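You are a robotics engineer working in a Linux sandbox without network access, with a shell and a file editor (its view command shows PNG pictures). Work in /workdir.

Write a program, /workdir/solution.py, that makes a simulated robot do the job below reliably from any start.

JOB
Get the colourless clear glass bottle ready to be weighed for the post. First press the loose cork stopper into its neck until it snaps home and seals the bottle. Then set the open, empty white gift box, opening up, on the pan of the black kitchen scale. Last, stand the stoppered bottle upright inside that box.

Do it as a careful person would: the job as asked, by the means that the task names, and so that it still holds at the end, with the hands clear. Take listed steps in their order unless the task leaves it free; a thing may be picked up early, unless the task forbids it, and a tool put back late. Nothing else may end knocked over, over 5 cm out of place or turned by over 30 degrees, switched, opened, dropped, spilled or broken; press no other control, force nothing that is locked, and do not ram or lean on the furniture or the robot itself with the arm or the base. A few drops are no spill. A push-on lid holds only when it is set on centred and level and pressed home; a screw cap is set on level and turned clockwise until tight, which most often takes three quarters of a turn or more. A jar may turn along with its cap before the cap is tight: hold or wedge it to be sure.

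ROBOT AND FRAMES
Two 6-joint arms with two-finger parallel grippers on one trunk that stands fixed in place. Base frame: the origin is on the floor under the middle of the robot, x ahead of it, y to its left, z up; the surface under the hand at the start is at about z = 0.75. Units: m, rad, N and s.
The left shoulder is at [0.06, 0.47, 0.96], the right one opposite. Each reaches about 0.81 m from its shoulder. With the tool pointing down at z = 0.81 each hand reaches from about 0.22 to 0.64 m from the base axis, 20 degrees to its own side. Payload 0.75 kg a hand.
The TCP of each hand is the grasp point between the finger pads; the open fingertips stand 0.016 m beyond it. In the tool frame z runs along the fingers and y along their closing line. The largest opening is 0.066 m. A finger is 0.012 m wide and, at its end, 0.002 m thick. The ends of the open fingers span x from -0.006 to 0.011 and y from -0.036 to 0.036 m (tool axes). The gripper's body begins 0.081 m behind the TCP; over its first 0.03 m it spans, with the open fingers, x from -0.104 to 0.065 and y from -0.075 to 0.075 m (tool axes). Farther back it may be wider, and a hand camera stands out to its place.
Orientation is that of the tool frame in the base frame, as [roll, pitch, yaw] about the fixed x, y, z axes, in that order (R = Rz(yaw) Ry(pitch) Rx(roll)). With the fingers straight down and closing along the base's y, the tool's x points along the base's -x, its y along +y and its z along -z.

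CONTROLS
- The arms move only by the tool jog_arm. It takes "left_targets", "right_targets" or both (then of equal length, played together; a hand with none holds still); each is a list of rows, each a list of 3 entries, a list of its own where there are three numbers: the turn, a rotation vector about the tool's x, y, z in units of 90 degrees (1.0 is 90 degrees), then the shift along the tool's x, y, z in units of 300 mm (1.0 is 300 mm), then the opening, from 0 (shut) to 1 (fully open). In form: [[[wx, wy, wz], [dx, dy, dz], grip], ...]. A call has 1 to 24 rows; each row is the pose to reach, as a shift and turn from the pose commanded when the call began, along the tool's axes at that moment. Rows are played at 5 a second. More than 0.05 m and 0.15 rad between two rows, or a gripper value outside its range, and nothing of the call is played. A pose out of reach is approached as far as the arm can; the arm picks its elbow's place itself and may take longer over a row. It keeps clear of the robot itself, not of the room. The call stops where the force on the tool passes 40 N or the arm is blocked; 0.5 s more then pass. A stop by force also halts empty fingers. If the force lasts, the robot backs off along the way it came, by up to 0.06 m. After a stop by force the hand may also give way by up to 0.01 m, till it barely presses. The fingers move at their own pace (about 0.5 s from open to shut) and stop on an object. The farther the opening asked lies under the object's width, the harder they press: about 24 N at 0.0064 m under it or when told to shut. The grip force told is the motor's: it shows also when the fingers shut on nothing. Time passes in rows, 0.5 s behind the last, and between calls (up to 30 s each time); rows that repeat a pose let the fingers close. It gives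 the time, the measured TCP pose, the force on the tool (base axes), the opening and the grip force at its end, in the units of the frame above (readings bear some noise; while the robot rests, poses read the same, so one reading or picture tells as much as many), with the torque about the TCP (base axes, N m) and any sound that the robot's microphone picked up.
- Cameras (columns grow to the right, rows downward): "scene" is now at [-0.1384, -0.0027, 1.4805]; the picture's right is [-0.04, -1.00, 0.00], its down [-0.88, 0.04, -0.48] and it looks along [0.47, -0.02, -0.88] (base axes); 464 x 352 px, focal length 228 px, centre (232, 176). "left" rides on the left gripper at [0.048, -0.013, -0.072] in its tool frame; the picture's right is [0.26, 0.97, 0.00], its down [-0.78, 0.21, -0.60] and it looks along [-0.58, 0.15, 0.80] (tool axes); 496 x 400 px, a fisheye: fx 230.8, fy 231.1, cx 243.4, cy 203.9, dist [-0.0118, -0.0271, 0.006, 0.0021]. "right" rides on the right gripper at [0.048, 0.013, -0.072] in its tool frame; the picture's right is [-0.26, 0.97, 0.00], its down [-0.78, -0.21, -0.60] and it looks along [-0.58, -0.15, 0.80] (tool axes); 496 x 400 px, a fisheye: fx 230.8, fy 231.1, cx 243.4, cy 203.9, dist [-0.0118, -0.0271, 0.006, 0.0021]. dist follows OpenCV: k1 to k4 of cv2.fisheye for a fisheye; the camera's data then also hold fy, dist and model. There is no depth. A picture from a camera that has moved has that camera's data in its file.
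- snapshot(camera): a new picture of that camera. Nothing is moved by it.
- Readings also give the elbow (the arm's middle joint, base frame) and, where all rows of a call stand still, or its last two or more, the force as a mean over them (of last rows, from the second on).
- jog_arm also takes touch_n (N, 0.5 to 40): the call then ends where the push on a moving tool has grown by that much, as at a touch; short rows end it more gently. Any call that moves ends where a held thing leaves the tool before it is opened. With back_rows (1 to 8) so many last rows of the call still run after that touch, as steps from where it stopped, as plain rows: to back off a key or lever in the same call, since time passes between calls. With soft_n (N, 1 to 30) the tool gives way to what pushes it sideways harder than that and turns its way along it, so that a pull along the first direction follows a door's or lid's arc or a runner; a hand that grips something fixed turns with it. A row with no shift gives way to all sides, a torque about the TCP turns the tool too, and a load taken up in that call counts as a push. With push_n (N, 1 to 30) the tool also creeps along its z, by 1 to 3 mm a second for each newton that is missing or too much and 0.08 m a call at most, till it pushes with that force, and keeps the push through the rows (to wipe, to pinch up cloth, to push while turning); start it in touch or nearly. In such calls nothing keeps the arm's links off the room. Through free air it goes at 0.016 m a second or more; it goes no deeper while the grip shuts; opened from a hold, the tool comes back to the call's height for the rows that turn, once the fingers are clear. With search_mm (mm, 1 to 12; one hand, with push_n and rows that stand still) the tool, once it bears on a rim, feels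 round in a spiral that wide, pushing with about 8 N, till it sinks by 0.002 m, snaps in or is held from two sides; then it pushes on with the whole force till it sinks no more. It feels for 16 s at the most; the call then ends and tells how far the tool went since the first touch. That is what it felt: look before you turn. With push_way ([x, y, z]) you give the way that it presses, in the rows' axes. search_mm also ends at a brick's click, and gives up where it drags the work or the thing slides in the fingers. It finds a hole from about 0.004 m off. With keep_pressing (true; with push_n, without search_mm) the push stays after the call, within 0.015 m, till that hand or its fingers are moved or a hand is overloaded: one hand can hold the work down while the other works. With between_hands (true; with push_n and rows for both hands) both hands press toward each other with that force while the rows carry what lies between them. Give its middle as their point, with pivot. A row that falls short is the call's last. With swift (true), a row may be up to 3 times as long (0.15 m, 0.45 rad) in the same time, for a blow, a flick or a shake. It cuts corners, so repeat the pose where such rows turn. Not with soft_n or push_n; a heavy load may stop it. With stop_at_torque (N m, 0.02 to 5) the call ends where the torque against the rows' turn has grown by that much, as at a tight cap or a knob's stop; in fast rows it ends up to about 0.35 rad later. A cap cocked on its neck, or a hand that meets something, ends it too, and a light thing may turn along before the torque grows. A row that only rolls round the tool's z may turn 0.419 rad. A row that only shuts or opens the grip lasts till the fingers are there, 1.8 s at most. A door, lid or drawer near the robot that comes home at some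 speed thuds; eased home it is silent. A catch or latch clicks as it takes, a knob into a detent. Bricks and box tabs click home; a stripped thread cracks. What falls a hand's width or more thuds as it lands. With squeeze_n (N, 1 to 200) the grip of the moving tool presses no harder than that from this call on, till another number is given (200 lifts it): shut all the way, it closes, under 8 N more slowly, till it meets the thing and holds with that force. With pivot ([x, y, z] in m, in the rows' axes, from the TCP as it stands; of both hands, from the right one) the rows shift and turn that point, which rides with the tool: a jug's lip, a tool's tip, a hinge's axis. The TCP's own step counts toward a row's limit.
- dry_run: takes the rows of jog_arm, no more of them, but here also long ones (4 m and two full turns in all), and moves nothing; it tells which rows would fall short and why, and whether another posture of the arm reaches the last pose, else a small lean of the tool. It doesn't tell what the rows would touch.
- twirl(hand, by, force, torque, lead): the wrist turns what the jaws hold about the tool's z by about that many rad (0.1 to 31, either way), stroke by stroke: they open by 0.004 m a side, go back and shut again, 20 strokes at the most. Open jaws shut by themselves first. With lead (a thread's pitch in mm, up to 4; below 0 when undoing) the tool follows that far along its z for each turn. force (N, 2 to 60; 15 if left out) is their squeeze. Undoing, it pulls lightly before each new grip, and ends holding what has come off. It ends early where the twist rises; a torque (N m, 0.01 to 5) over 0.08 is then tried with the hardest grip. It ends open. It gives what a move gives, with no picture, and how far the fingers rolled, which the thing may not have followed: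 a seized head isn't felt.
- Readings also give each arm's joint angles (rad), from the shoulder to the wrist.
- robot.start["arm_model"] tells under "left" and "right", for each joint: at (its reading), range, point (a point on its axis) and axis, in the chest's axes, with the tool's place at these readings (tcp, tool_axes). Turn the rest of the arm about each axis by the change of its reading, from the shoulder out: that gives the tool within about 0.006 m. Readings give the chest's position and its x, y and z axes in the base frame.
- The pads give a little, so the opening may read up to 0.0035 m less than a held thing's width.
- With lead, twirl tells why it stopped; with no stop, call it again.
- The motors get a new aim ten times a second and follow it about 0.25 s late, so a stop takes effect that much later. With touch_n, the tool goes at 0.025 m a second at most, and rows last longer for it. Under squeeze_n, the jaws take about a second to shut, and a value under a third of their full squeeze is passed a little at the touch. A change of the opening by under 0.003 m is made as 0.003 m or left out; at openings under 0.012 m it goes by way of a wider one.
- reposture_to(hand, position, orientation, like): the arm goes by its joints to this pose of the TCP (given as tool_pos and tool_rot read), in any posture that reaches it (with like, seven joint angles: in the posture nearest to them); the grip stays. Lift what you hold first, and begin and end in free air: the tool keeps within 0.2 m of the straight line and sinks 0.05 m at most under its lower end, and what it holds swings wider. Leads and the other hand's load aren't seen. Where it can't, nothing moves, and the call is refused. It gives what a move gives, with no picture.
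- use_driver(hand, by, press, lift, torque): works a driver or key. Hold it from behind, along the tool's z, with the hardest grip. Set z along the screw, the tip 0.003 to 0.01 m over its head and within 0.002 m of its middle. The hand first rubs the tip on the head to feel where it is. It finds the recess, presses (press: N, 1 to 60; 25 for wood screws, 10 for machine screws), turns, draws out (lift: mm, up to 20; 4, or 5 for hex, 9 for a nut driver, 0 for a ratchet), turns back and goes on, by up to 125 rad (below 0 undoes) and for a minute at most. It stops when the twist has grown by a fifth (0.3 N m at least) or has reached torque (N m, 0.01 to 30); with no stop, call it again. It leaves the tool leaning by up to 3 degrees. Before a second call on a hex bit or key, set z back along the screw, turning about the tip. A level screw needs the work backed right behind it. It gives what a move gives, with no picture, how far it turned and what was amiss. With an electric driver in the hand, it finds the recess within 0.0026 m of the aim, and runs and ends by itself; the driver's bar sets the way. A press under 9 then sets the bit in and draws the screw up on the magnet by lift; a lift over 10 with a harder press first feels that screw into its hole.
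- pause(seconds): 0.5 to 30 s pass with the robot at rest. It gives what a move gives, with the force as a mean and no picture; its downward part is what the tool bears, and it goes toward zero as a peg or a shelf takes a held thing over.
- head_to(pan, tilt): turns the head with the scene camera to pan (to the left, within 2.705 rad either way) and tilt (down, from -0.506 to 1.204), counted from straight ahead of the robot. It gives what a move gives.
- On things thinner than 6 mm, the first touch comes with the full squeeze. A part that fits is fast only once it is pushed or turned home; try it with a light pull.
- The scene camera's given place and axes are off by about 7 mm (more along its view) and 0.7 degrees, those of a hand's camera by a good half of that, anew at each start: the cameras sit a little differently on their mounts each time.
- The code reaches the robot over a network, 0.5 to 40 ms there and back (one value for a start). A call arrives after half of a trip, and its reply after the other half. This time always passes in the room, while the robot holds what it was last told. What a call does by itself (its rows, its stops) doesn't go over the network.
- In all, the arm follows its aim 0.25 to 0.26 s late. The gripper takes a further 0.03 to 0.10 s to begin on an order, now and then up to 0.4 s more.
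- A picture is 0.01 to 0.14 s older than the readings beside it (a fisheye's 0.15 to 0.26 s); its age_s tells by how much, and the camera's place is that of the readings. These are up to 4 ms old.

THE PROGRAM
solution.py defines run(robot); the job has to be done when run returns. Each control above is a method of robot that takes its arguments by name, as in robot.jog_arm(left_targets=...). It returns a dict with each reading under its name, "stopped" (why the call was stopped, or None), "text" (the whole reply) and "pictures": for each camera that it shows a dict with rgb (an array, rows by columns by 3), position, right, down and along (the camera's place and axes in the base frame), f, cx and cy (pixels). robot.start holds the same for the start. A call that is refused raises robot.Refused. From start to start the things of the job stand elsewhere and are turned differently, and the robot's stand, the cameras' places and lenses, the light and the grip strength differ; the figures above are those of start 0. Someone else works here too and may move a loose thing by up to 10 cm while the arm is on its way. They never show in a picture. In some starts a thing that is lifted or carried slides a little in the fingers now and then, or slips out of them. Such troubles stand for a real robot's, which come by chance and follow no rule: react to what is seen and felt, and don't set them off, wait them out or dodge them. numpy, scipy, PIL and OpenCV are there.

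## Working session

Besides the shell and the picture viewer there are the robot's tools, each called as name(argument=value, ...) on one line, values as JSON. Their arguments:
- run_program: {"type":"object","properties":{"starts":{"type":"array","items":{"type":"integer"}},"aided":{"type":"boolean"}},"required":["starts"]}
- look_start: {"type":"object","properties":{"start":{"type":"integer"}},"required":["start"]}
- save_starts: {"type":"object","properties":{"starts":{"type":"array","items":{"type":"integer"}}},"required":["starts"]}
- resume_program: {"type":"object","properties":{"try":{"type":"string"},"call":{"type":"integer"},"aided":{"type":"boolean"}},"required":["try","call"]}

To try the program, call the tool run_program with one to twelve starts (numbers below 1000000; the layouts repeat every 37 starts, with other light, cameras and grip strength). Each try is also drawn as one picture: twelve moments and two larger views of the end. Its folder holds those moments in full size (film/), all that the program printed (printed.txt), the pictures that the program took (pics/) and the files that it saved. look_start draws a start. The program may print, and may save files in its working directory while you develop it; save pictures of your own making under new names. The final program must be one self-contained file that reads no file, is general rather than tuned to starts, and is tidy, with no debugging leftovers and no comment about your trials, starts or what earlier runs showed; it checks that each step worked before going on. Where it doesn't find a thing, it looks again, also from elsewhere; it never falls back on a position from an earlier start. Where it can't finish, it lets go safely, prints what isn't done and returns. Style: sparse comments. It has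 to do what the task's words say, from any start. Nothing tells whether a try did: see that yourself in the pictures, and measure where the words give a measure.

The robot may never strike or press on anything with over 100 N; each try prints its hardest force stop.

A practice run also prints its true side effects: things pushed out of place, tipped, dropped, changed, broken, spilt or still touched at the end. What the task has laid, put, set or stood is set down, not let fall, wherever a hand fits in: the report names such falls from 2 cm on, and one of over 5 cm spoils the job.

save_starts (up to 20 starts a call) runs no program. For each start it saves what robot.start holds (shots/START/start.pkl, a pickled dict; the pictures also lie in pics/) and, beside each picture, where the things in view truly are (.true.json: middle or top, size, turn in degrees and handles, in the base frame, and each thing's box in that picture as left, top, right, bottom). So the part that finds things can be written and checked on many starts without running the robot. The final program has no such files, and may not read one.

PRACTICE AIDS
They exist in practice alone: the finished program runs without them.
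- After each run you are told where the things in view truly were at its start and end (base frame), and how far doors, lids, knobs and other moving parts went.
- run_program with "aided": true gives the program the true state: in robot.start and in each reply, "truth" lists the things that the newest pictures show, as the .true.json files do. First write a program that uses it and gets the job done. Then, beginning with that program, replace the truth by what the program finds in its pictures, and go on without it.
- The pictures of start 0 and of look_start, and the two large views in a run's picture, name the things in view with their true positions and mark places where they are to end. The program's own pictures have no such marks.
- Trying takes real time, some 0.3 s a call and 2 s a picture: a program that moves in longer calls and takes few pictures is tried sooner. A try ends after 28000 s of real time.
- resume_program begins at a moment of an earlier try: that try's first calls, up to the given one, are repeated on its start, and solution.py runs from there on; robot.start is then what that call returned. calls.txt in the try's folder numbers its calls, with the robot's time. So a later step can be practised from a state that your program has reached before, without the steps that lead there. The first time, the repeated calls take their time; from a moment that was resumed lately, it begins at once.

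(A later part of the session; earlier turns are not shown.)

```bash
cd /workdir; mkdir -p v; cat > mont.py <<'E'
import pickle,cv2,numpy as np
def load(s): return pickle.load(open(f'shots/{s}/start.pkl','rb'))
for g in range(4):
    ims=[]
    for s in range(g*12,min(40,g*12+12)):
        im=load(s)['pictures']['scene']['rgb'][40:230,110:350,::-1].copy()
        im=cv2.resize(im,None,fx=2,fy=2,interpolation=cv2.INTER_CUBIC)
        cv2.putText(im,str(s),(5,370),0,0.8,(0,255,255),2)
        ims.append(im)
    while len(ims)%4: ims.append(ims[0]*0)
    cv2.imwrite(f'v/m{g}.png',np.vstack([np.hstack(ims[i:i+4]) for i in range(0,len(ims),4)]))
d=load(0)
for c in d['pictures']:
    cv2.imwrite(f'v/s0_{c}.png',cv2.resize(d['pictures'][c]['rgb'][...,::-1],None,fx=3,fy=3,interpolation=cv2.INTER_CUBIC))
for s in range(40):
    d=load(s);p=d['pictures']
    print(s,d['left_tool_pos'],d['right_tool_pos'],d['head pan, tilt'],d['chest position'],p['scene']['position'],p['scene']['f'],p['left']['f'],p['left']['cx'],p['left']['cy'],p['right']['f'],p['scene']['rgb'].shape,p['left']['rgb'].shape)
E
python3 mont.py
```

```text
0 [0.3128, 0.1673, 1.1335] [0.2825, -0.0668, 1.1328] [-0.04, 1.075] [-0.0, -0.0001, 0.96] [-0.1384 -0.0027  1.4805] 228.1 230.8 243.4 203.9 230.8 (352, 464, 3) (400, 496, 3)
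1 [0.2865, 0.209, 1.134] [0.2776, -0.085, 1.1327] [-0.199, 1.093] [0.0, -0.0001, 0.96] [-0.141  -0.0133  1.4793] 195.4 230.8 243.4 203.9 230.8 (352, 464, 3) (400, 496, 3)
2 [0.308, 0.1755, 1.134] [0.2669, -0.1142, 1.1329] [-0.086, 0.951] [0.0001, -0.0001, 0.9602] [-0.1299 -0.0066  1.4897] 175.2 230.8 243.4 203.9 230.8 (352, 464, 3) (400, 496, 3)
3 [0.3027, 0.185, 1.1336] [0.2851, -0.0549, 1.1329] [0.232, 0.86] [0.0001, -0.0, 0.9601] [-0.1263  0.0191  1.4969] 212.6 230.8 243.4 203.9 230.8 (352, 464, 3) (400, 496, 3)
4 [0.2791, 0.2191, 1.1342] [0.3006, -0.4697, 1.1585] [-0.082, 0.958] [-0.0001, -0.0001, 0.9597] [-0.1304 -0.0064  1.4891] 202.4 230.8 243.4 203.9 230.8 (352, 464, 3) (400, 496, 3)
5 [0.2704, 0.2292, 1.1719] [0.2809, -0.0728, 1.1321] [0.105, 1.098] [0.0, 0.0001, 0.96] [-0.1403  0.0071  1.479 ] 191.0 230.8 243.4 203.9 230.8 (352, 464, 3) (400, 496, 3)
6 [0.2963, 0.1948, 1.134] [0.3006, -0.4704, 1.158] [0.194, 0.819] [-0.0002, -0.0, 0.96] [-0.1232  0.0164  1.5004] 203.8 230.8 243.4 203.9 230.8 (352, 464, 3) (400, 496, 3)
7 [0.3028, 0.1844, 1.1333] [0.281, -0.0737, 1.1331] [0.042, 0.836] [-0.0002, 0.0001, 0.9599] [-0.1227  0.0035  1.4989] 199.6 230.8 243.4 203.9 230.8 (352, 464, 3) (400, 496, 3)
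8 [0.2967, 0.1939, 1.1335] [0.2769, -0.0864, 1.1331] [-0.024, 1.061] [0.0, -0.0, 0.9602] [-0.1372 -0.0017  1.4816] 179.1 230.8 243.4 203.9 230.8 (352, 464, 3) (400, 496, 3)
9 [0.2948, 0.1964, 1.1341] [0.2756, -0.0913, 1.1327] [0.136, 0.935] [-0.0, -0.0002, 0.96] [-0.1294  0.0106  1.4909] 199.4 230.8 243.4 203.9 230.8 (352, 464, 3) (400, 496, 3)
10 [0.2581, 0.1329, 1.1343] [0.3004, -0.47, 1.1584] [-0.126, 0.822] [0.0001, -0.0, 0.9599] [-0.1225 -0.0108  1.5002] 237.7 230.8 243.4 203.9 230.8 (352, 464, 3) (400, 496, 3)
11 [0.2955, 0.1964, 1.1337] [0.2844, -0.0563, 1.1327] [0.152, 0.805] [0.0002, -0.0002, 0.96] [-0.1218  0.013   1.5017] 179.2 230.8 243.4 203.9 230.8 (352, 464, 3) (400, 496, 3)
12 [0.3108, 0.1706, 1.1338] [0.2791, -0.0813, 1.1332] [0.206, 0.838] [0.0002, -0.0, 0.9599] [-0.1245  0.0173  1.4988] 241.0 230.8 243.4 203.9 230.8 (352, 464, 3) (400, 496, 3)
13 [0.3013, 0.1869, 1.1345] [0.2787, -0.0817, 1.1331] [0.208, 0.796] [-0.0001, 0.0003, 0.96] [-0.1223  0.0179  1.5024] 174.2 230.8 243.4 203.9 230.8 (352, 464, 3) (400, 496, 3)
14 [0.2796, 0.2177, 1.1344] [0.2833, -0.0651, 1.1328] [-0.084, 0.806] [-0.0, 0.0002, 0.96] [-0.1213 -0.0072  1.5015] 220.7 230.8 243.4 203.9 230.8 (352, 464, 3) (400, 496, 3)
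15 [0.2821, 0.2148, 1.1339] [0.2846, -0.06, 1.1326] [0.278, 0.958] [-0.0001, 0.0, 0.96] [-0.133   0.0211  1.4891] 234.8 230.8 243.4 203.9 230.8 (352, 464, 3) (400, 496, 3)
16 [0.2666, 0.1157, 1.1329] [0.2616, -0.1239, 1.1337] [0.016, 0.953] [-0.0001, 0.0001, 0.96] [-1.2970e-01  1.2000e-03  1.4895e+00] 186.1 230.8 243.4 203.9 230.8 (352, 464, 3) (400, 496, 3)
17 [0.3106, 0.1716, 1.1338] [0.2728, -0.0988, 1.1335] [0.126, 0.887] [0.0001, -0.0, 0.9599] [-0.1262  0.0102  1.4947] 174.8 230.8 243.4 203.9 230.8 (352, 464, 3) (400, 496, 3)
18 [0.3094, 0.1738, 1.1335] [0.2609, -0.1265, 1.1338] [0.056, 0.843] [-0.0001, 0.0001, 0.9599] [-0.1231  0.0047  1.4984] 203.1 230.8 243.4 203.9 230.8 (352, 464, 3) (400, 496, 3)
19 [0.308, 0.2832, 1.1343] [0.2813, -0.0724, 1.1322] [-0.138, 0.754] [-0.0, -0.0002, 0.96] [-0.1192 -0.0121  1.506 ] 181.7 230.8 243.4 203.9 230.8 (352, 464, 3) (400, 496, 3)
20 [0.3064, 0.1788, 1.1335] [0.2854, -0.0547, 1.1324] [-0.122, 0.878] [-0.0001, -0.0001, 0.96] [-0.1256 -0.0101  1.4955] 187.2 230.8 243.4 203.9 230.8 (352, 464, 3) (400, 496, 3)
21 [0.2989, 0.1906, 1.134] [0.2806, -0.0745, 1.1327] [0.014, 0.922] [0.0, -0.0002, 0.9599] [-1.277e-01  1.100e-03  1.492e+00] 196.7 230.8 243.4 203.9 230.8 (352, 464, 3) (400, 496, 3)
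22 [0.3197, 0.2704, 1.1342] [0.3004, -0.47, 1.1582] [0.286, 1.073] [0.0001, 0.0, 0.96] [-0.141   0.0195  1.4807] 197.4 230.8 243.4 203.9 230.8 (352, 464, 3) (400, 496, 3)
23 [0.2829, 0.2133, 1.1727] [0.3004, -0.4704, 1.1584] [0.061, 0.953] [0.0001, -0.0, 0.96] [-0.1298  0.0048  1.4896] 236.1 230.8 243.4 203.9 230.8 (352, 464, 3) (400, 496, 3)
24 [0.2883, 0.2055, 1.1571] [0.282, -0.0699, 1.1324] [0.321, 1.021] [-0.0001, -0.0001, 0.9599] [-0.1381  0.0229  1.4844] 176.6 230.8 243.4 203.9 230.8 (352, 464, 3) (400, 496, 3)
25 [0.3582, 0.4056, 1.134] [0.3004, -0.4701, 1.1585] [0.058, 0.93] [-0.0001, 0.0, 0.96] [-0.1284  0.0045  1.4912] 217.7 230.8 243.4 203.9 230.8 (352, 464, 3) (400, 496, 3)
26 [0.2919, 0.2009, 1.134] [0.3009, -0.4701, 1.1583] [-0.162, 1.056] [0.0001, -0.0001, 0.96] [-0.1378 -0.0113  1.4819] 205.7 230.8 243.4 203.9 230.8 (352, 464, 3) (400, 496, 3)
27 [0.2883, 0.207, 1.1336] [0.3004, -0.4703, 1.1586] [0.126, 0.876] [0.0002, -0.0001, 0.9598] [-0.1257  0.0102  1.4956] 181.2 230.8 243.4 203.9 230.8 (352, 464, 3) (400, 496, 3)
28 [0.263, 0.1238, 1.1333] [0.2816, -0.0713, 1.1323] [-0.124, 0.916] [0.0001, -0.0001, 0.9601] [-0.128  -0.0097  1.4923] 200.2 230.8 243.4 203.9 230.8 (352, 464, 3) (400, 496, 3)
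29 [0.2823, 0.2139, 1.1338] [0.3005, -0.4701, 1.1583] [0.108, 1.016] [-0.0001, -0.0001, 0.96] [-0.1345  0.0078  1.4847] 195.9 230.8 243.4 203.9 230.8 (352, 464, 3) (400, 496, 3)
30 [0.2918, 0.2018, 1.1344] [0.2809, -0.0743, 1.132] [-0.098, 0.819] [0.0001, -0.0, 0.9599] [-0.122  -0.0083  1.5005] 182.0 230.8 243.4 203.9 230.8 (352, 464, 3) (400, 496, 3)
31 [0.2979, 0.192, 1.1342] [0.2832, -0.0655, 1.1324] [-0.105, 0.993] [0.0001, -0.0001, 0.9601] [-0.1329 -0.0078  1.4864] 188.0 230.8 243.4 203.9 230.8 (352, 464, 3) (400, 496, 3)
32 [0.278, 0.0847, 1.1329] [0.2572, -0.1345, 1.1336] [-0.093, 0.833] [-0.0001, -0.0001, 0.9601] [-0.1228 -0.0078  1.4993] 222.9 230.8 243.4 203.9 230.8 (352, 464, 3) (400, 496, 3)
33 [0.2688, 0.1106, 1.1335] [0.2695, -0.1065, 1.1328] [-0.138, 0.881] [0.0002, -0.0001, 0.96] [-0.126  -0.0112  1.4952] 192.7 230.8 243.4 203.9 230.8 (352, 464, 3) (400, 496, 3)
34 [0.3195, 0.27, 1.1344] [0.3002, -0.4701, 1.158] [0.363, 0.935] [0.0, 0.0, 0.96] [-0.1337  0.0279  1.4908] 178.3 230.8 243.4 203.9 230.8 (352, 464, 3) (400, 496, 3)
35 [0.2821, 0.214, 1.1343] [0.2848, -0.0564, 1.1328] [-0.021, 0.974] [-0.0, -0.0, 0.9599] [-0.1311 -0.0016  1.4879] 220.6 230.8 243.4 203.9 230.8 (352, 464, 3) (400, 496, 3)
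36 [0.2736, 0.0982, 1.1329] [0.3132, -0.1652, 1.1329] [-0.119, 0.749] [0.0001, -0.0001, 0.9599] [-0.1187 -0.0106  1.5065] 188.5 230.8 243.4 203.9 230.8 (352, 464, 3) (400, 496, 3)
37 [0.3097, 0.1731, 1.1338] [0.2857, -0.0517, 1.1318] [0.145, 0.845] [-0.0001, 0.0001, 0.9601] [-0.124   0.0121  1.4982] 201.7 230.8 243.4 203.9 230.8 (352, 464, 3) (400, 496, 3)
38 [0.2583, 0.1332, 1.1337] [0.3006, -0.4705, 1.1581] [0.202, 0.929] [-0.0, -0.0, 0.96] [-0.1298  0.0158  1.4914] 208.6 230.8 243.4 203.9 230.8 (352, 464, 3) (400, 496, 3)
39 [0.2626, 0.123, 1.1336] [0.2803, -0.0758, 1.1319] [0.105, 0.817] [0.0, -0.0, 0.96] [-0.1221  0.009   1.5006] 235.3 230.8 243.4 203.9 230.8 (352, 464, 3) (400, 496, 3)
```

View /workdir/v/m0.png

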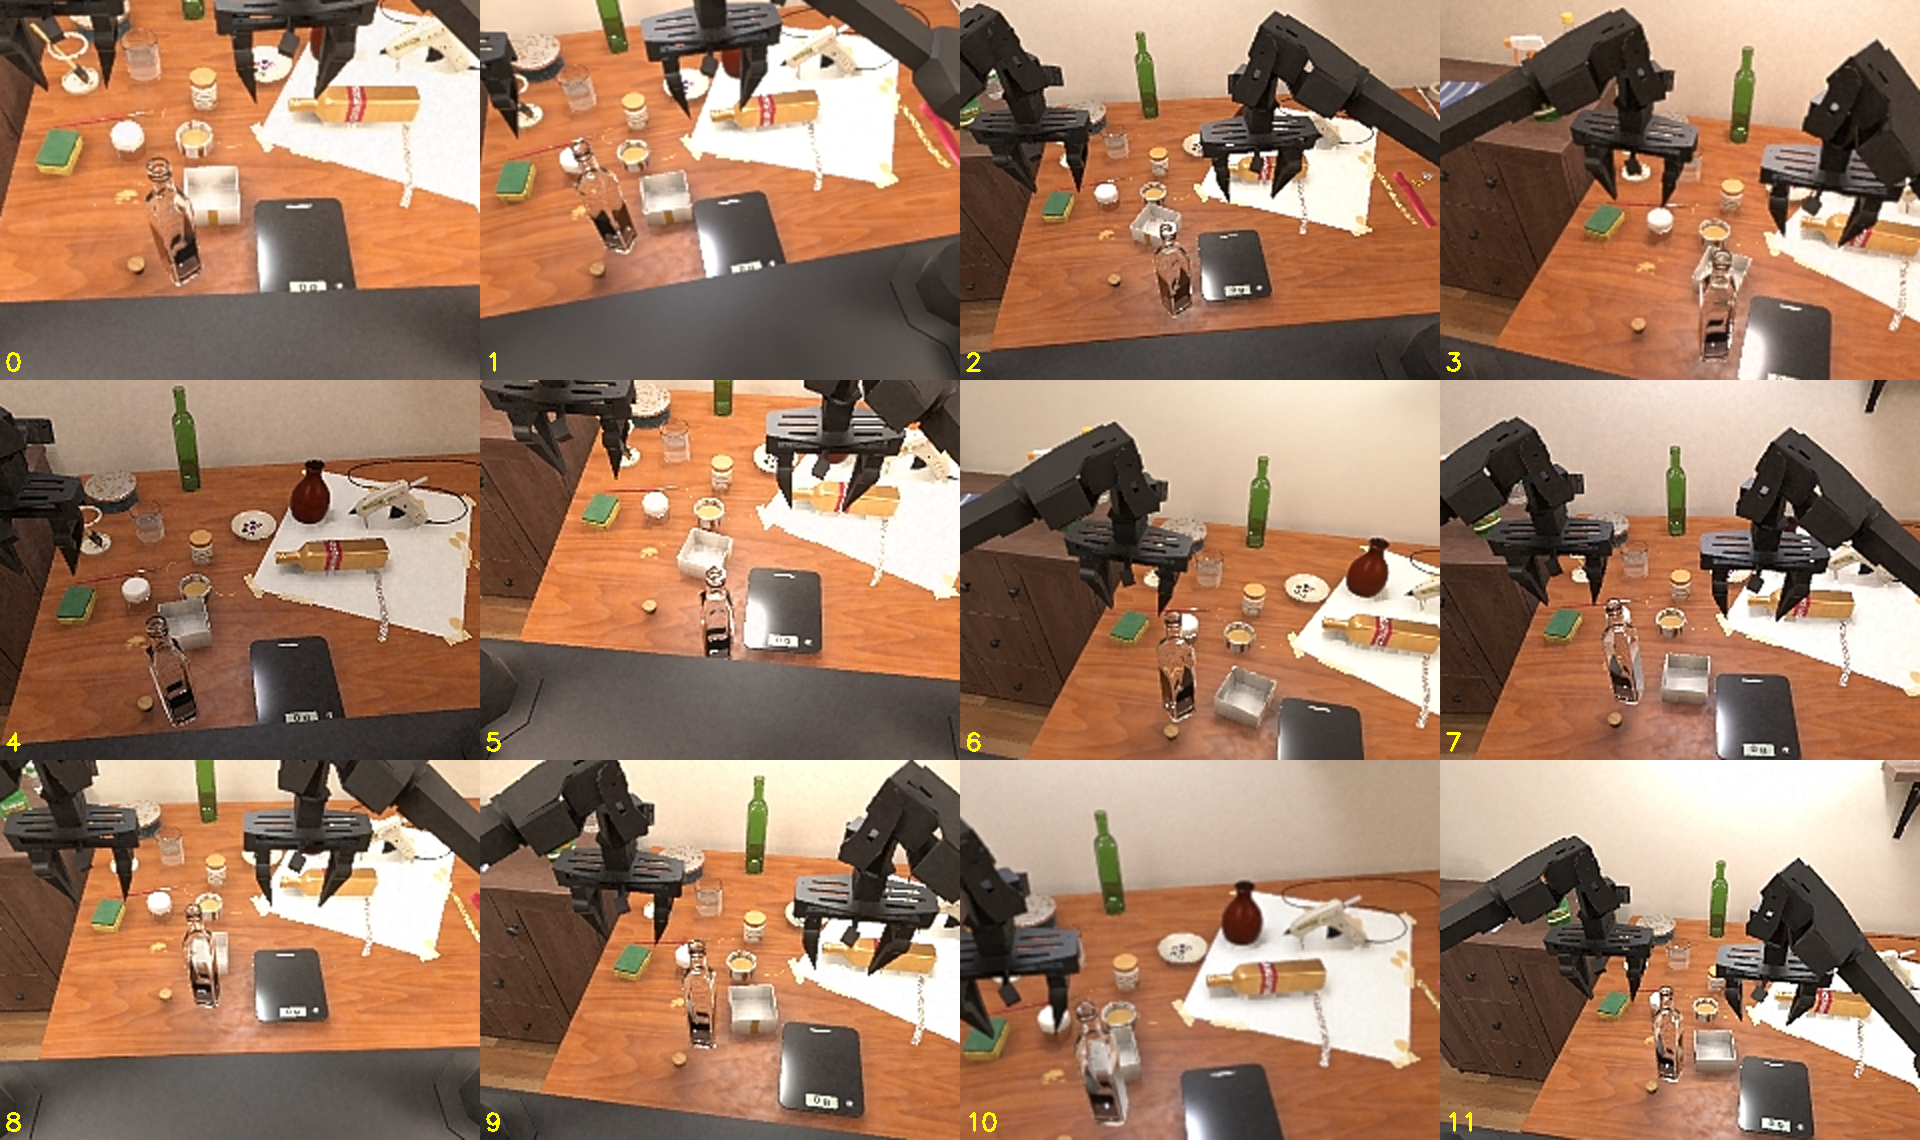

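View /workdir/v/s0_scene.png

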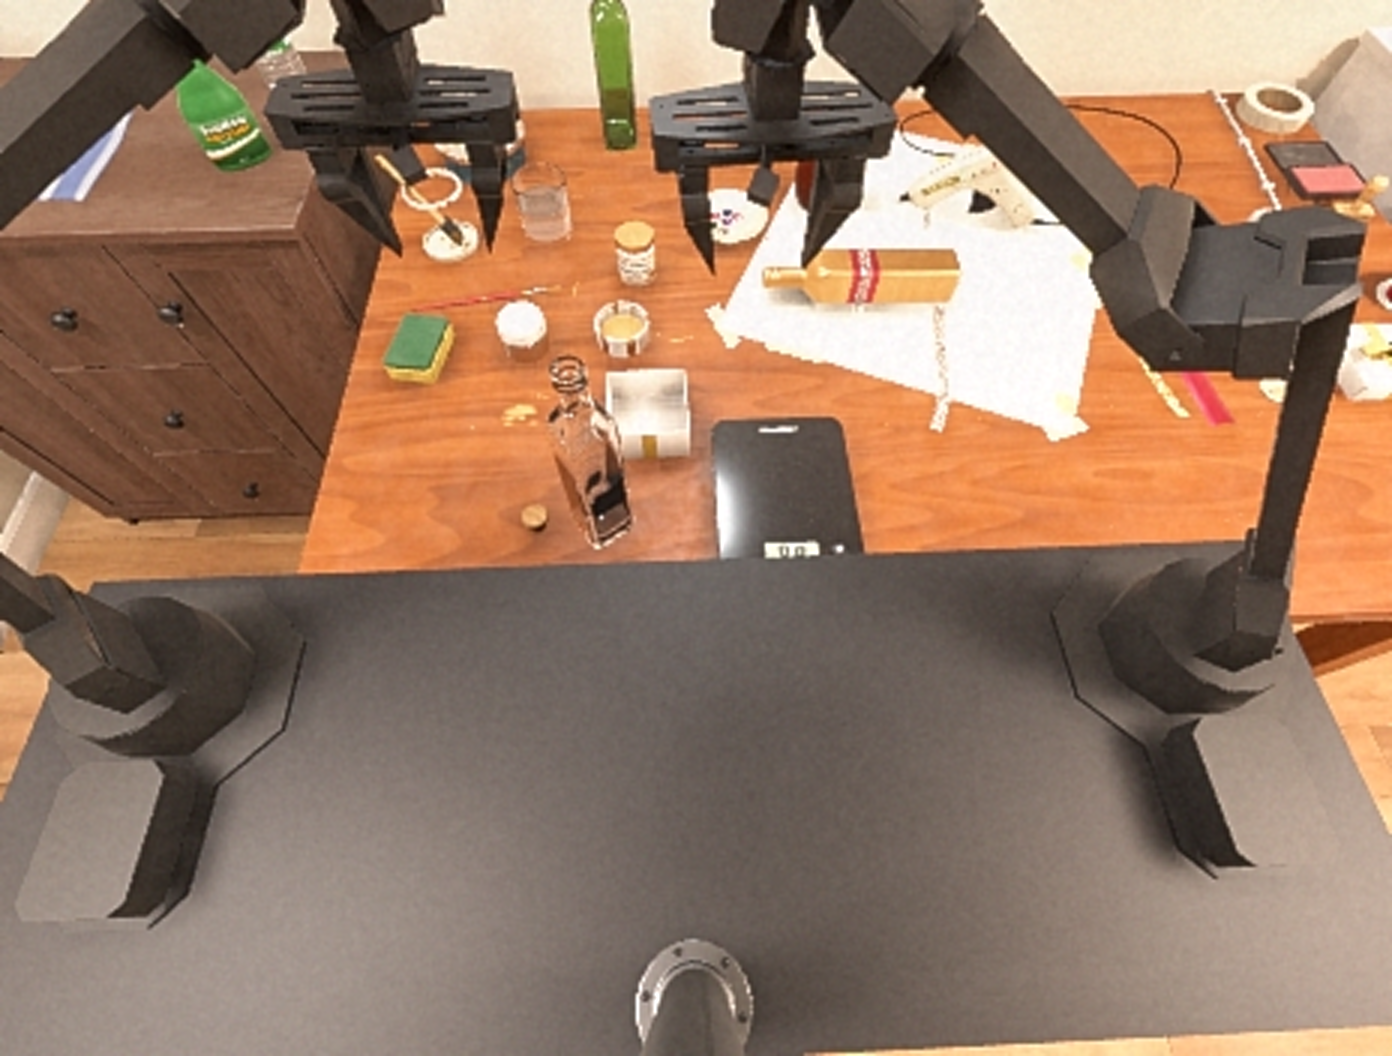

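View /workdir/v/s0_left.png

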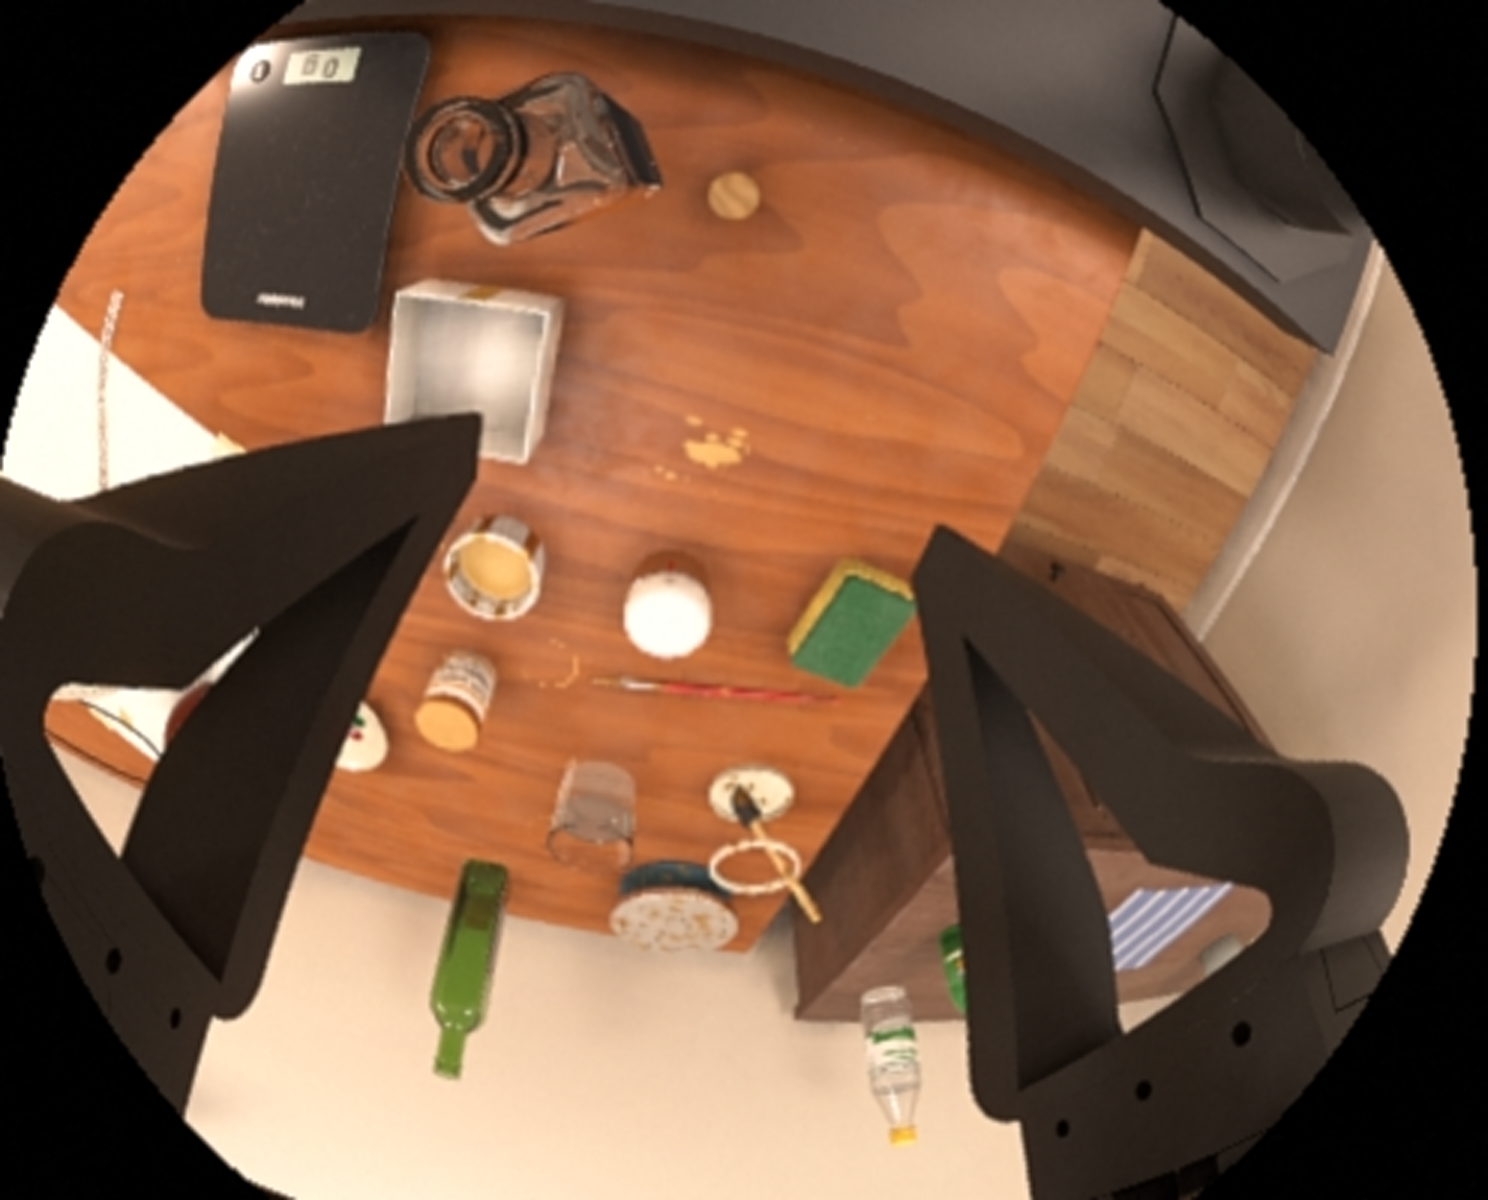

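View /workdir/v/m2.png

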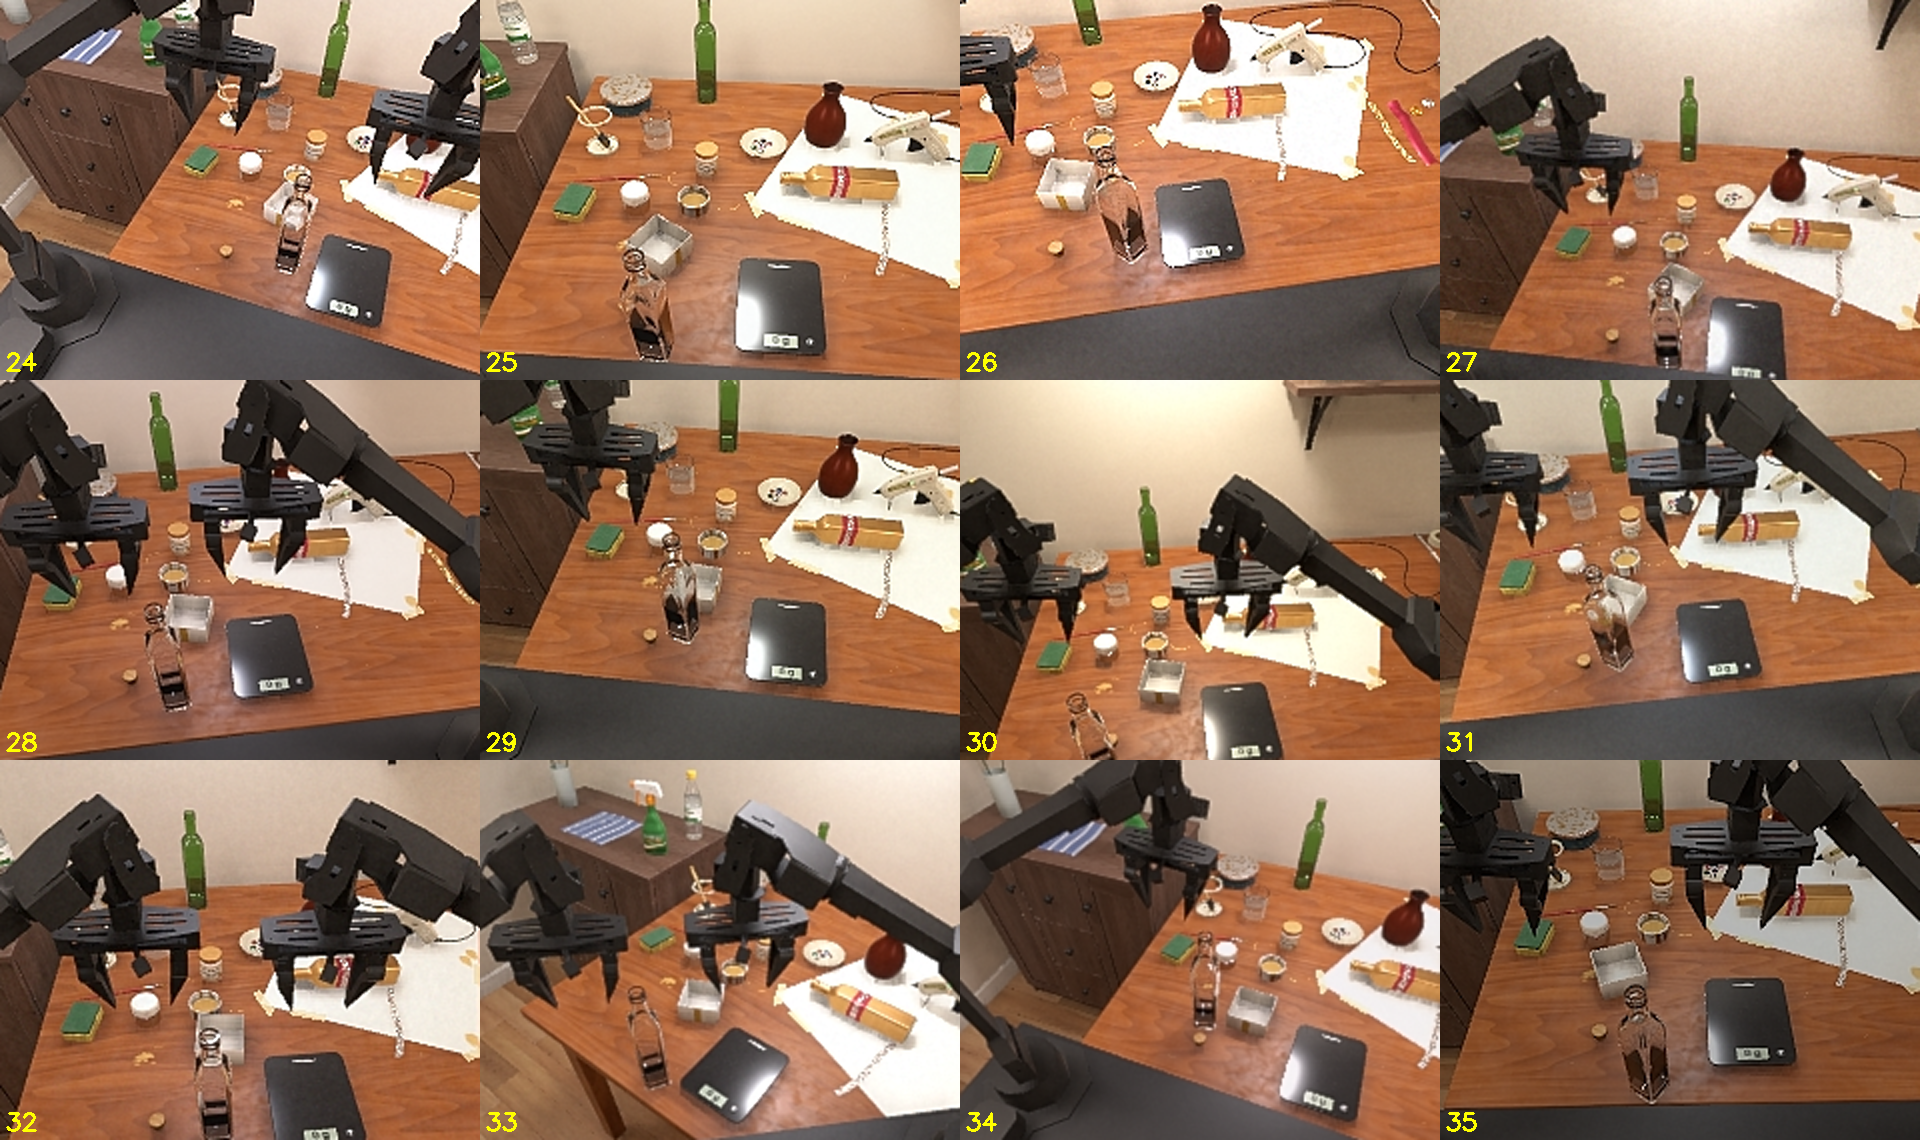

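```bash
cd /workdir; cat > mont2.py <<'E'
import pickle,cv2,numpy as np
def load(s): return pickle.load(open(f'shots/{s}/start.pkl','rb'))
ims=[]
for s in [1,4,5,6,15,22,25,29,30,33,34,36]:
    im=load(s)['pictures']['left']['rgb'][...,::-1].copy()
    cv2.putText(im,str(s),(5,390),0,0.8,(0,255,255),2)
    ims.append(im)
cv2.imwrite(f'v/l.png',np.vstack([np.hstack(ims[i:i+4]) for i in range(0,len(ims),4)]))
E
python3 mont2.py
```

```text
(no output)
```

View /workdir/v/l.png

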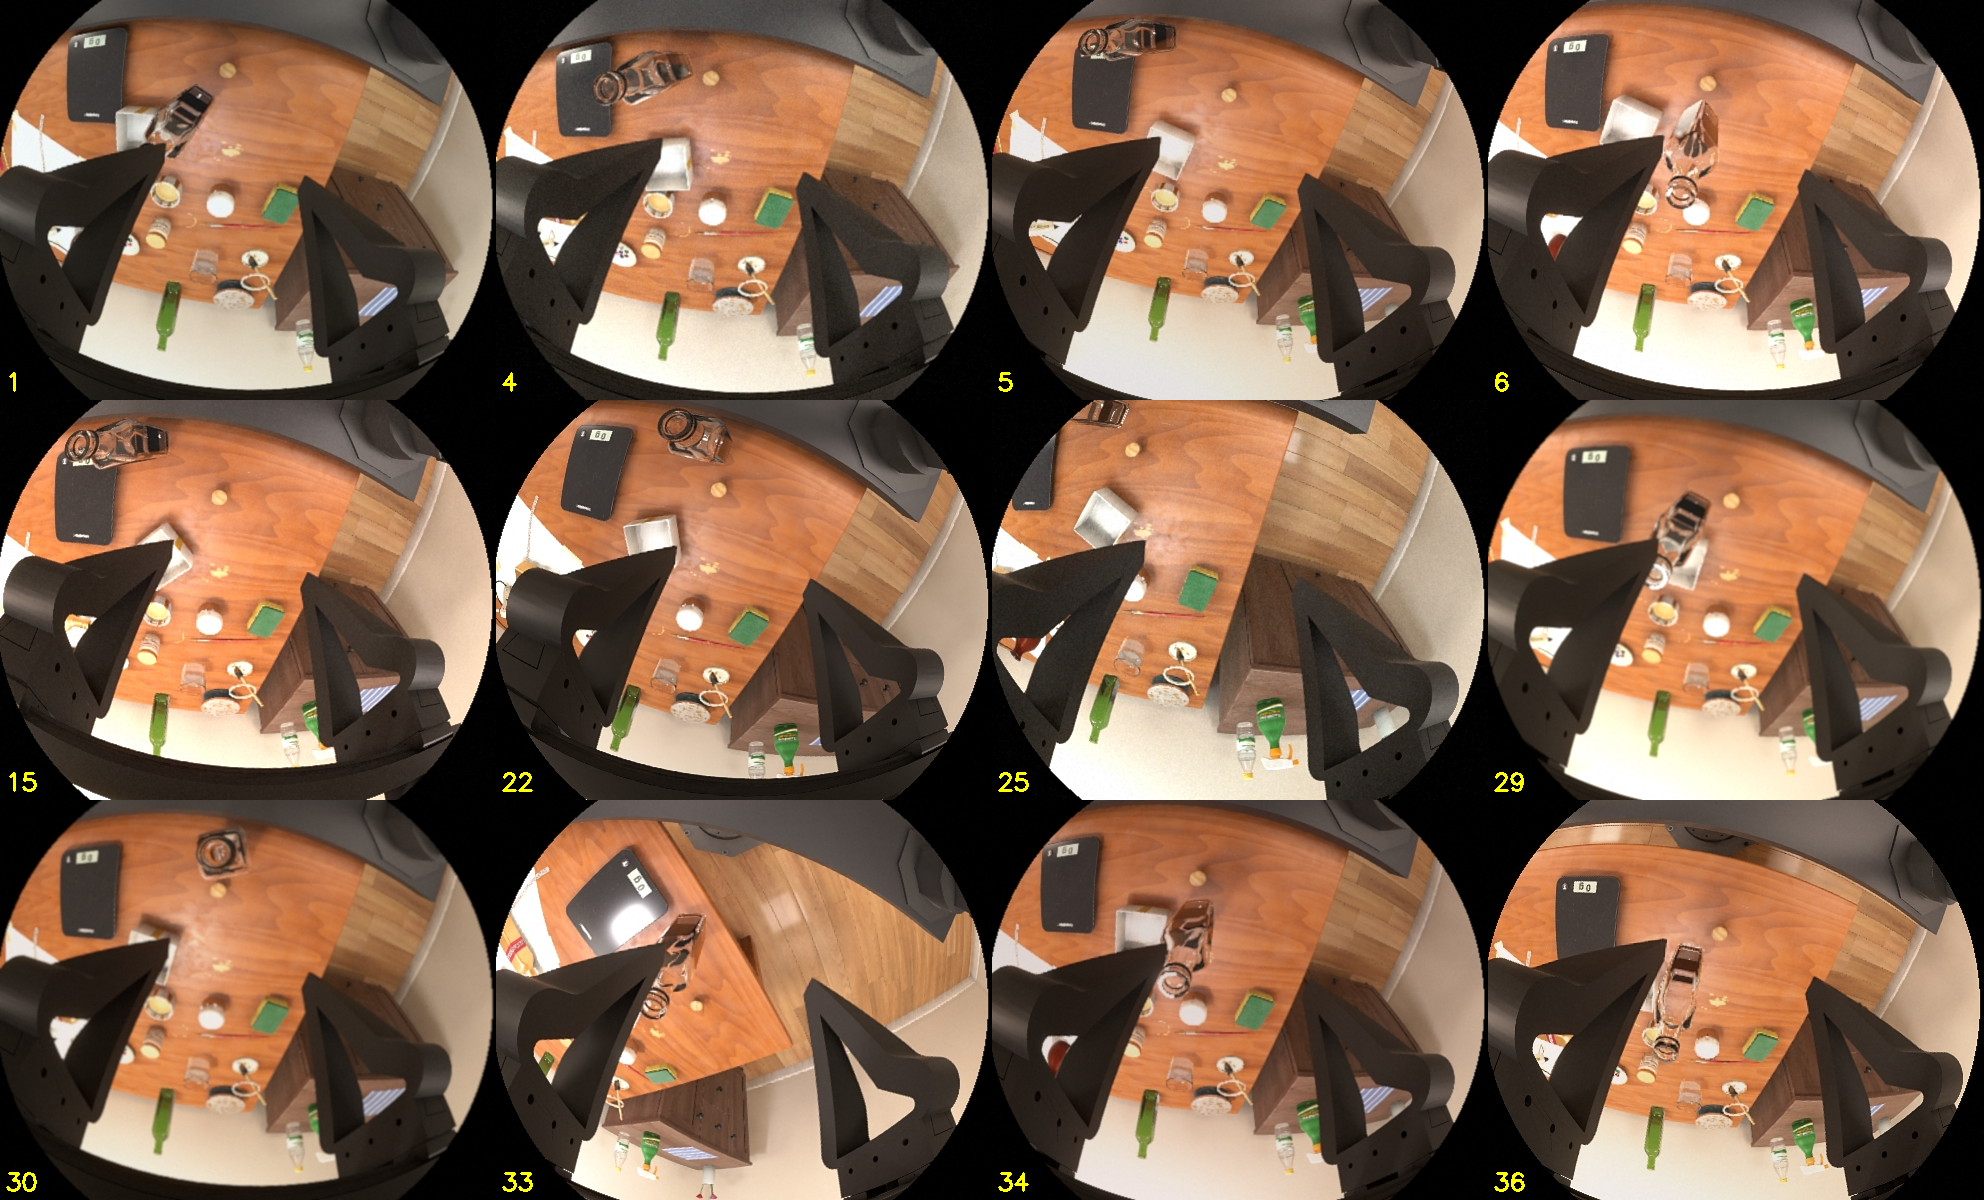

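```bash
cd /workdir; mkdir -p dev; cat > dev/base0.py <<'E'
import numpy as np, pickle, time
from scipy.spatial.transform import Rotation as Rot
SH={'left':np.array([0.06,0.47,0.96]),'right':np.array([0.06,-0.47,0.96])}
def rv(v): return Rot.from_rotvec(v).as_matrix()
def lg(R): return Rot.from_matrix(R).as_rotvec()
def ori(az,tilt,roll=0):
    return rv([0,0,az])@rv([0,-tilt,0])@np.diag([-1.,1,-1])@rv([0,0,roll])
class Bot:
    def __init__(s,robot):
        s.r=robot; s.last=robot.start; s.log=[('start',{},robot.start)]
    def call(s,name,**k):
        o=getattr(s.r,name)(**k); s.log.append((name,k,o))
        if 'left_tool_pos' in o: s.last=o
        return o
    def pose(s,h): return Rot.from_euler('xyz',s.last[h+'_tool_rot']).as_matrix(),np.array(s.last[h+'_tool_pos'])
    def go(s,h,R,p,g=1.0,step=0.04,**k):
        R0,p0=s.pose(h); w=lg(R0.T@R); d=R0.T@(np.array(p)-p0)
        n=max(1,int(np.ceil(max(np.linalg.norm(w)/0.13,np.linalg.norm(d)/step))))
        if n>24:
            s.go(h,R0@rv(w/2),(p0+p)/2,g,step,**k); return s.go(h,R,p,g,step,**k)
        rows=[[list(w*(i/n)/(np.pi/2)),list(d*(i/n)/0.3),g] for i in range(1,n+1)]
        o=s.call('jog_arm',**{h+'_targets':rows},**k)
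        R1,p1=s.pose(h)
        print(h,'t',o['clock'],'to',np.round(p,3),'err',np.round((p1-p)*1e3,1),np.round(np.degrees(lg(R1@R.T)),1),'F',o[h+'_contact_force'],o['stopped'])
        return o
    def az(s,h,p): return np.arctan2(p[1]-SH[h][1],p[0]-SH[h][0])
    def snap(s,c): return s.call('snapshot',camera=c)
    def save(s): pickle.dump(s.log,open('log.pkl','wb'))
E
cat > dev/e1.py <<'E'
def run(robot):
    b=Bot(robot); r=np.radians
    try:
        o=b.call('head_to',pan=0.0,tilt=0.95); print(o['text'], list(o), list(o['pictures']))
        def at(h,p,t=0,ro=0,g=1.0,twice=False,da=0):
            p=np.array(p); R=ori(b.az(h,p)+r(da),r(t),r(ro))
            o=b.go(h,R,p,g)
            if twice: b.go(h,R,p,g); b.go(h,R,p,g)
            b.snap(h); return o
        o=at('right',[0.3,-0.35,1.12]); print(o['text'],list(o['pictures'])); print(b.log[-1][2]['text'], list(b.log[-1][2]))
        at('left',[0.3,0.35,1.12]); b.snap('scene')
        at('left',[0.3,0.35,1.12],g=0.5); at('left',[0.3,0.35,1.12],g=0.0)
        at('left',[0.4,0.25,1.12],twice=True)
        at('left',[0.4,0.25,1.12],0,80)
        at('left',[0.4,0.25,1.12],0,160)
        at('left',[0.4,0.15,1.12],35,160); b.snap('scene')
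        at('left',[0.42,0.0,1.14],65,160)
        at('left',[0.4,0.25,1.12],0,0)
        at('left',[0.4,0.25,1.12],0,-80)
        at('left',[0.4,0.25,1.12],30,0)
        at('left',[0.37,0.22,1.0],0,0)
        at('left',[0.37,0.19,0.9],20,0,twice=True)
        at('left',[0.37,0.17,0.83],30,0,twice=True); b.snap('scene')
        at('right',[0.33,-0.15,1.1],30,0)
        at('right',[0.296,-0.04,1.07],45,0,twice=True); b.snap('scene')
        at('right',[0.296,0.019,1.07],45,0,twice=True)
        at('right',[0.28,-0.06,1.03],60,0)
        at('right',[0.35,-0.1,0.95],45,0)
        at('right',[0.42,-0.13,0.87],0,0)
        at('right',[0.5,0.03,0.88],40,0)
        at('right',[0.42,-0.13,0.9],40,0)
        at('left',[0.35,0.19,0.81],40,0,twice=True); b.snap('right')
        at('left',[0.37,0.22,1.0],0,0); b.snap('right')
        print(b.call('dry_run',left_targets=[[[0,0,0],[-2,0,0],1]])['text'])
        print(b.call('pause',seconds=0.5)['text'])
    finally: b.save()
E
cat dev/base0.py dev/e1.py > solution.py
```

```text
(no output)
```

run_program(starts=[2], aided=true)

```text
start 2: the program ran to its end; ended at 53 s after 72 calls; force stops 0; side effects: none; picture: runs/003_start2/film.png
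truly, at the start (base frame, m): clear gift bottle middle [0.296, 0.019, 0.888], turned 123.0 degrees; gift box middle [0.536, 0.063, 0.776], turned -119.0 degrees; kitchen scale pan top [0.418, -0.13, 0.768], turned -90.0 degrees; gift box top [0.536, 0.063, 0.754], turned -119.0 degrees; clear gift bottle stopper middle [0.37, 0.17, 0.764], turned -90.0 degrees; kitchen scale tare button middle [0.314, -0.185, 0.769], slid to -0.0 (shut 0.0, open 0.002); kitchen scale middle [0.4, -0.13, 0.759], turned -90.0 degrees
truly, at the end (base frame, m): clear gift bottle middle [0.296, 0.019, 0.888], turned 123.0 degrees; gift box middle [0.536, 0.063, 0.776], turned -119.0 degrees; kitchen scale pan top [0.418, -0.13, 0.768], turned -90.0 degrees; gift box top [0.536, 0.063, 0.754], turned -119.0 degrees; kitchen scale middle [0.4, -0.13, 0.759], turned -90.0 degrees; clear gift bottle stopper middle [0.37, 0.17, 0.764], turned -90.0 degrees; silver rhinestone strip middle [0.602, -0.37, 0.751], its own corners [[0.496, -0.333, 0.751], [0.492, -0.348, 0.751], [0.711, -0.399, 0.751], [0.715, -0.384, 0.751]], 100% lying open; paint dish middle [0.67, 0.07, 0.767], turned -90.0 degrees; dial middle [0.66, 0.205, 0.798], turned to 0.0 degrees (shut 0.0, open 355.0); gold bottle middle [0.748, -0.272, 0.782], turned -90.0 degrees; kitchen timer middle [0.66, 0.205, 0.767], turned -80.0 degrees; sponge middle [0.65, 0.35, 0.766]; gold paint lid middle [0.8, 0.05, 0.817], turned -102.0 degrees; gold paint jar middle [0.8, 0.05, 0.785], turned -102.0 degrees
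truly, parts that move: kitchen scale tare button slides from 0 (shut) to 2 (open) mm: -0 at the start, -0 to -0 on the way, -0 at the end; dial turns from 0 (shut) to 355 (open) degrees: 0 at the start, 0 to 0 on the way, 0 at the end
6.4] [-0.  -0.5 -0.2] F [-0.2, -1.3, 2.7] None
right t 36.0 to [ 0.296 -0.04   1.07 ] err [2.2 0.1 1.5] [ 0.2 -0.4  0.2] F [1.3, 3.2, 7.1] None
right t 36.7 to [ 0.296 -0.04   1.07 ] err [ 0.1  2.  -0.1] [ 0.3 -0.1  0.2] F [3.0, 2.6, 7.3] None
right t 37.4 to [ 0.296 -0.04   1.07 ] err [ 0.   1.2 -1.2] [0.  0.1 0.2] F [1.5, 1.3, 2.7] None
right t 38.4 to [0.296 0.019 1.07 ] err [-1.4 -4.9 -5.7] [-1.   0.3 -0.3] F [-7.0, -15.1, -6.8] None
right t 39.1 to [0.296 0.019 1.07 ] err [-1.9  0.9 -0.4] [-0.2  0.3  0.2] F [-7.9, -15.2, -6.3] None
right t 39.9 to [0.296 0.019 1.07 ] err [-0.8  2.5  1. ] [0.4 0.1 0.2] F [-3.2, -5.4, -1.0] None
right t 41.1 to [ 0.28 -0.06  1.03] err [ 3.3  3.3 -8.6] [-0.9  0.4 -0.3] F [6.9, 13.4, 1.4] None
right t 42.6 to [ 0.35 -0.1   0.95] err [-2.5 -1.9  7.7] [ 1.2 -0.5  0. ] F [-9.8, -10.6, -2.5] None
right t 44.5 to [ 0.42 -0.13  0.87] err [-0.2  0.6  1.2] [ 0.3 -0.2  0. ] F [-14.7, -13.9, -1.4] None
right t 46.3 to [0.5  0.03 0.88] err [ 1.8 -3.7 -5. ] [-1.   1.  -0.4] F [-15.5, -18.3, 1.7] None
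right t 47.8 to [ 0.42 -0.13  0.9 ] err [  0.7   6.1 -10.9] [-0.5  0.5  0.5] F [10.5, 13.0, -3.2] None
left t 49.0 to [0.35 0.19 0.81] err [ 0.6 -0.4 -0.5] [0.2 0.1 0.4] F [5.9, -2.6, 1.5] None
left t 49.7 to [0.35 0.19 0.81] err [-0.6 -0.6 -0.7] [0.1 0.3 0.2] F [4.3, -5.0, -1.0] None
left t 50.5 to [0.35 0.19 0.81] err [-1.   0.1 -1. ] [ 0.   0.2 -0.5] F [3.4, -6.3, -1.8] None
left t 52.4 to [0.37 0.22 1.  ] err [-3.6  2.6  1.7] [-0.5 -1.1  0.2] F [-10.8, 7.2, -4.8] None
left hand would fall short: row 1 (row 1: the arm is stretched; short by 0.44 m and 0.0 rad; no clear posture reaches the last pose from here)
clock: 53.5
left_tool_pos: [0.3663, 0.2227, 1.0029]
left_tool_rot: [3.138, 0.014, 2.468]
left_contact_force: [-10.1, 8.1, -4.8]
left_mean force: [-11.12, 8.16, -5.25]
left_torque: [-0.2, -0.43, -0.01]
left_gripper_width: 0.0659
left_gripper_force: 0.1
left_joint angles: [0.681, 0.12, 0.0, 1.613, -0.003, 1.398, 0.007]
left_elbow: [0.134, 0.4099, 1.2512]
right_tool_pos: [0.4197, -0.126, 0.8896]
right_tool_rot: [3.142, 0.686, -2.377]
right_contact_force: [7.2, 9.4, -5.0]
right_mean force: [8.06, 9.54, -4.07]
right_torque: [-0.22, 0.17, 0.03]
right_gripper_width: 0.0659
right_gripper_force: 0.1
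right_joint angles: [0.763, 0.272, 0.0, 1.979, 0.012, 0.206, -0.016]
right_elbow: [0.1602, -0.3749, 1.2333]
chest position: [0.0001, -0.0001, 0.9602]
chest axes: [[1.0, 0.0, 0.0], [0.0, 1.0, 0.0], [0.0, 0.0, 1.0]]
head pan, tilt: [0.0, 0.951]
```

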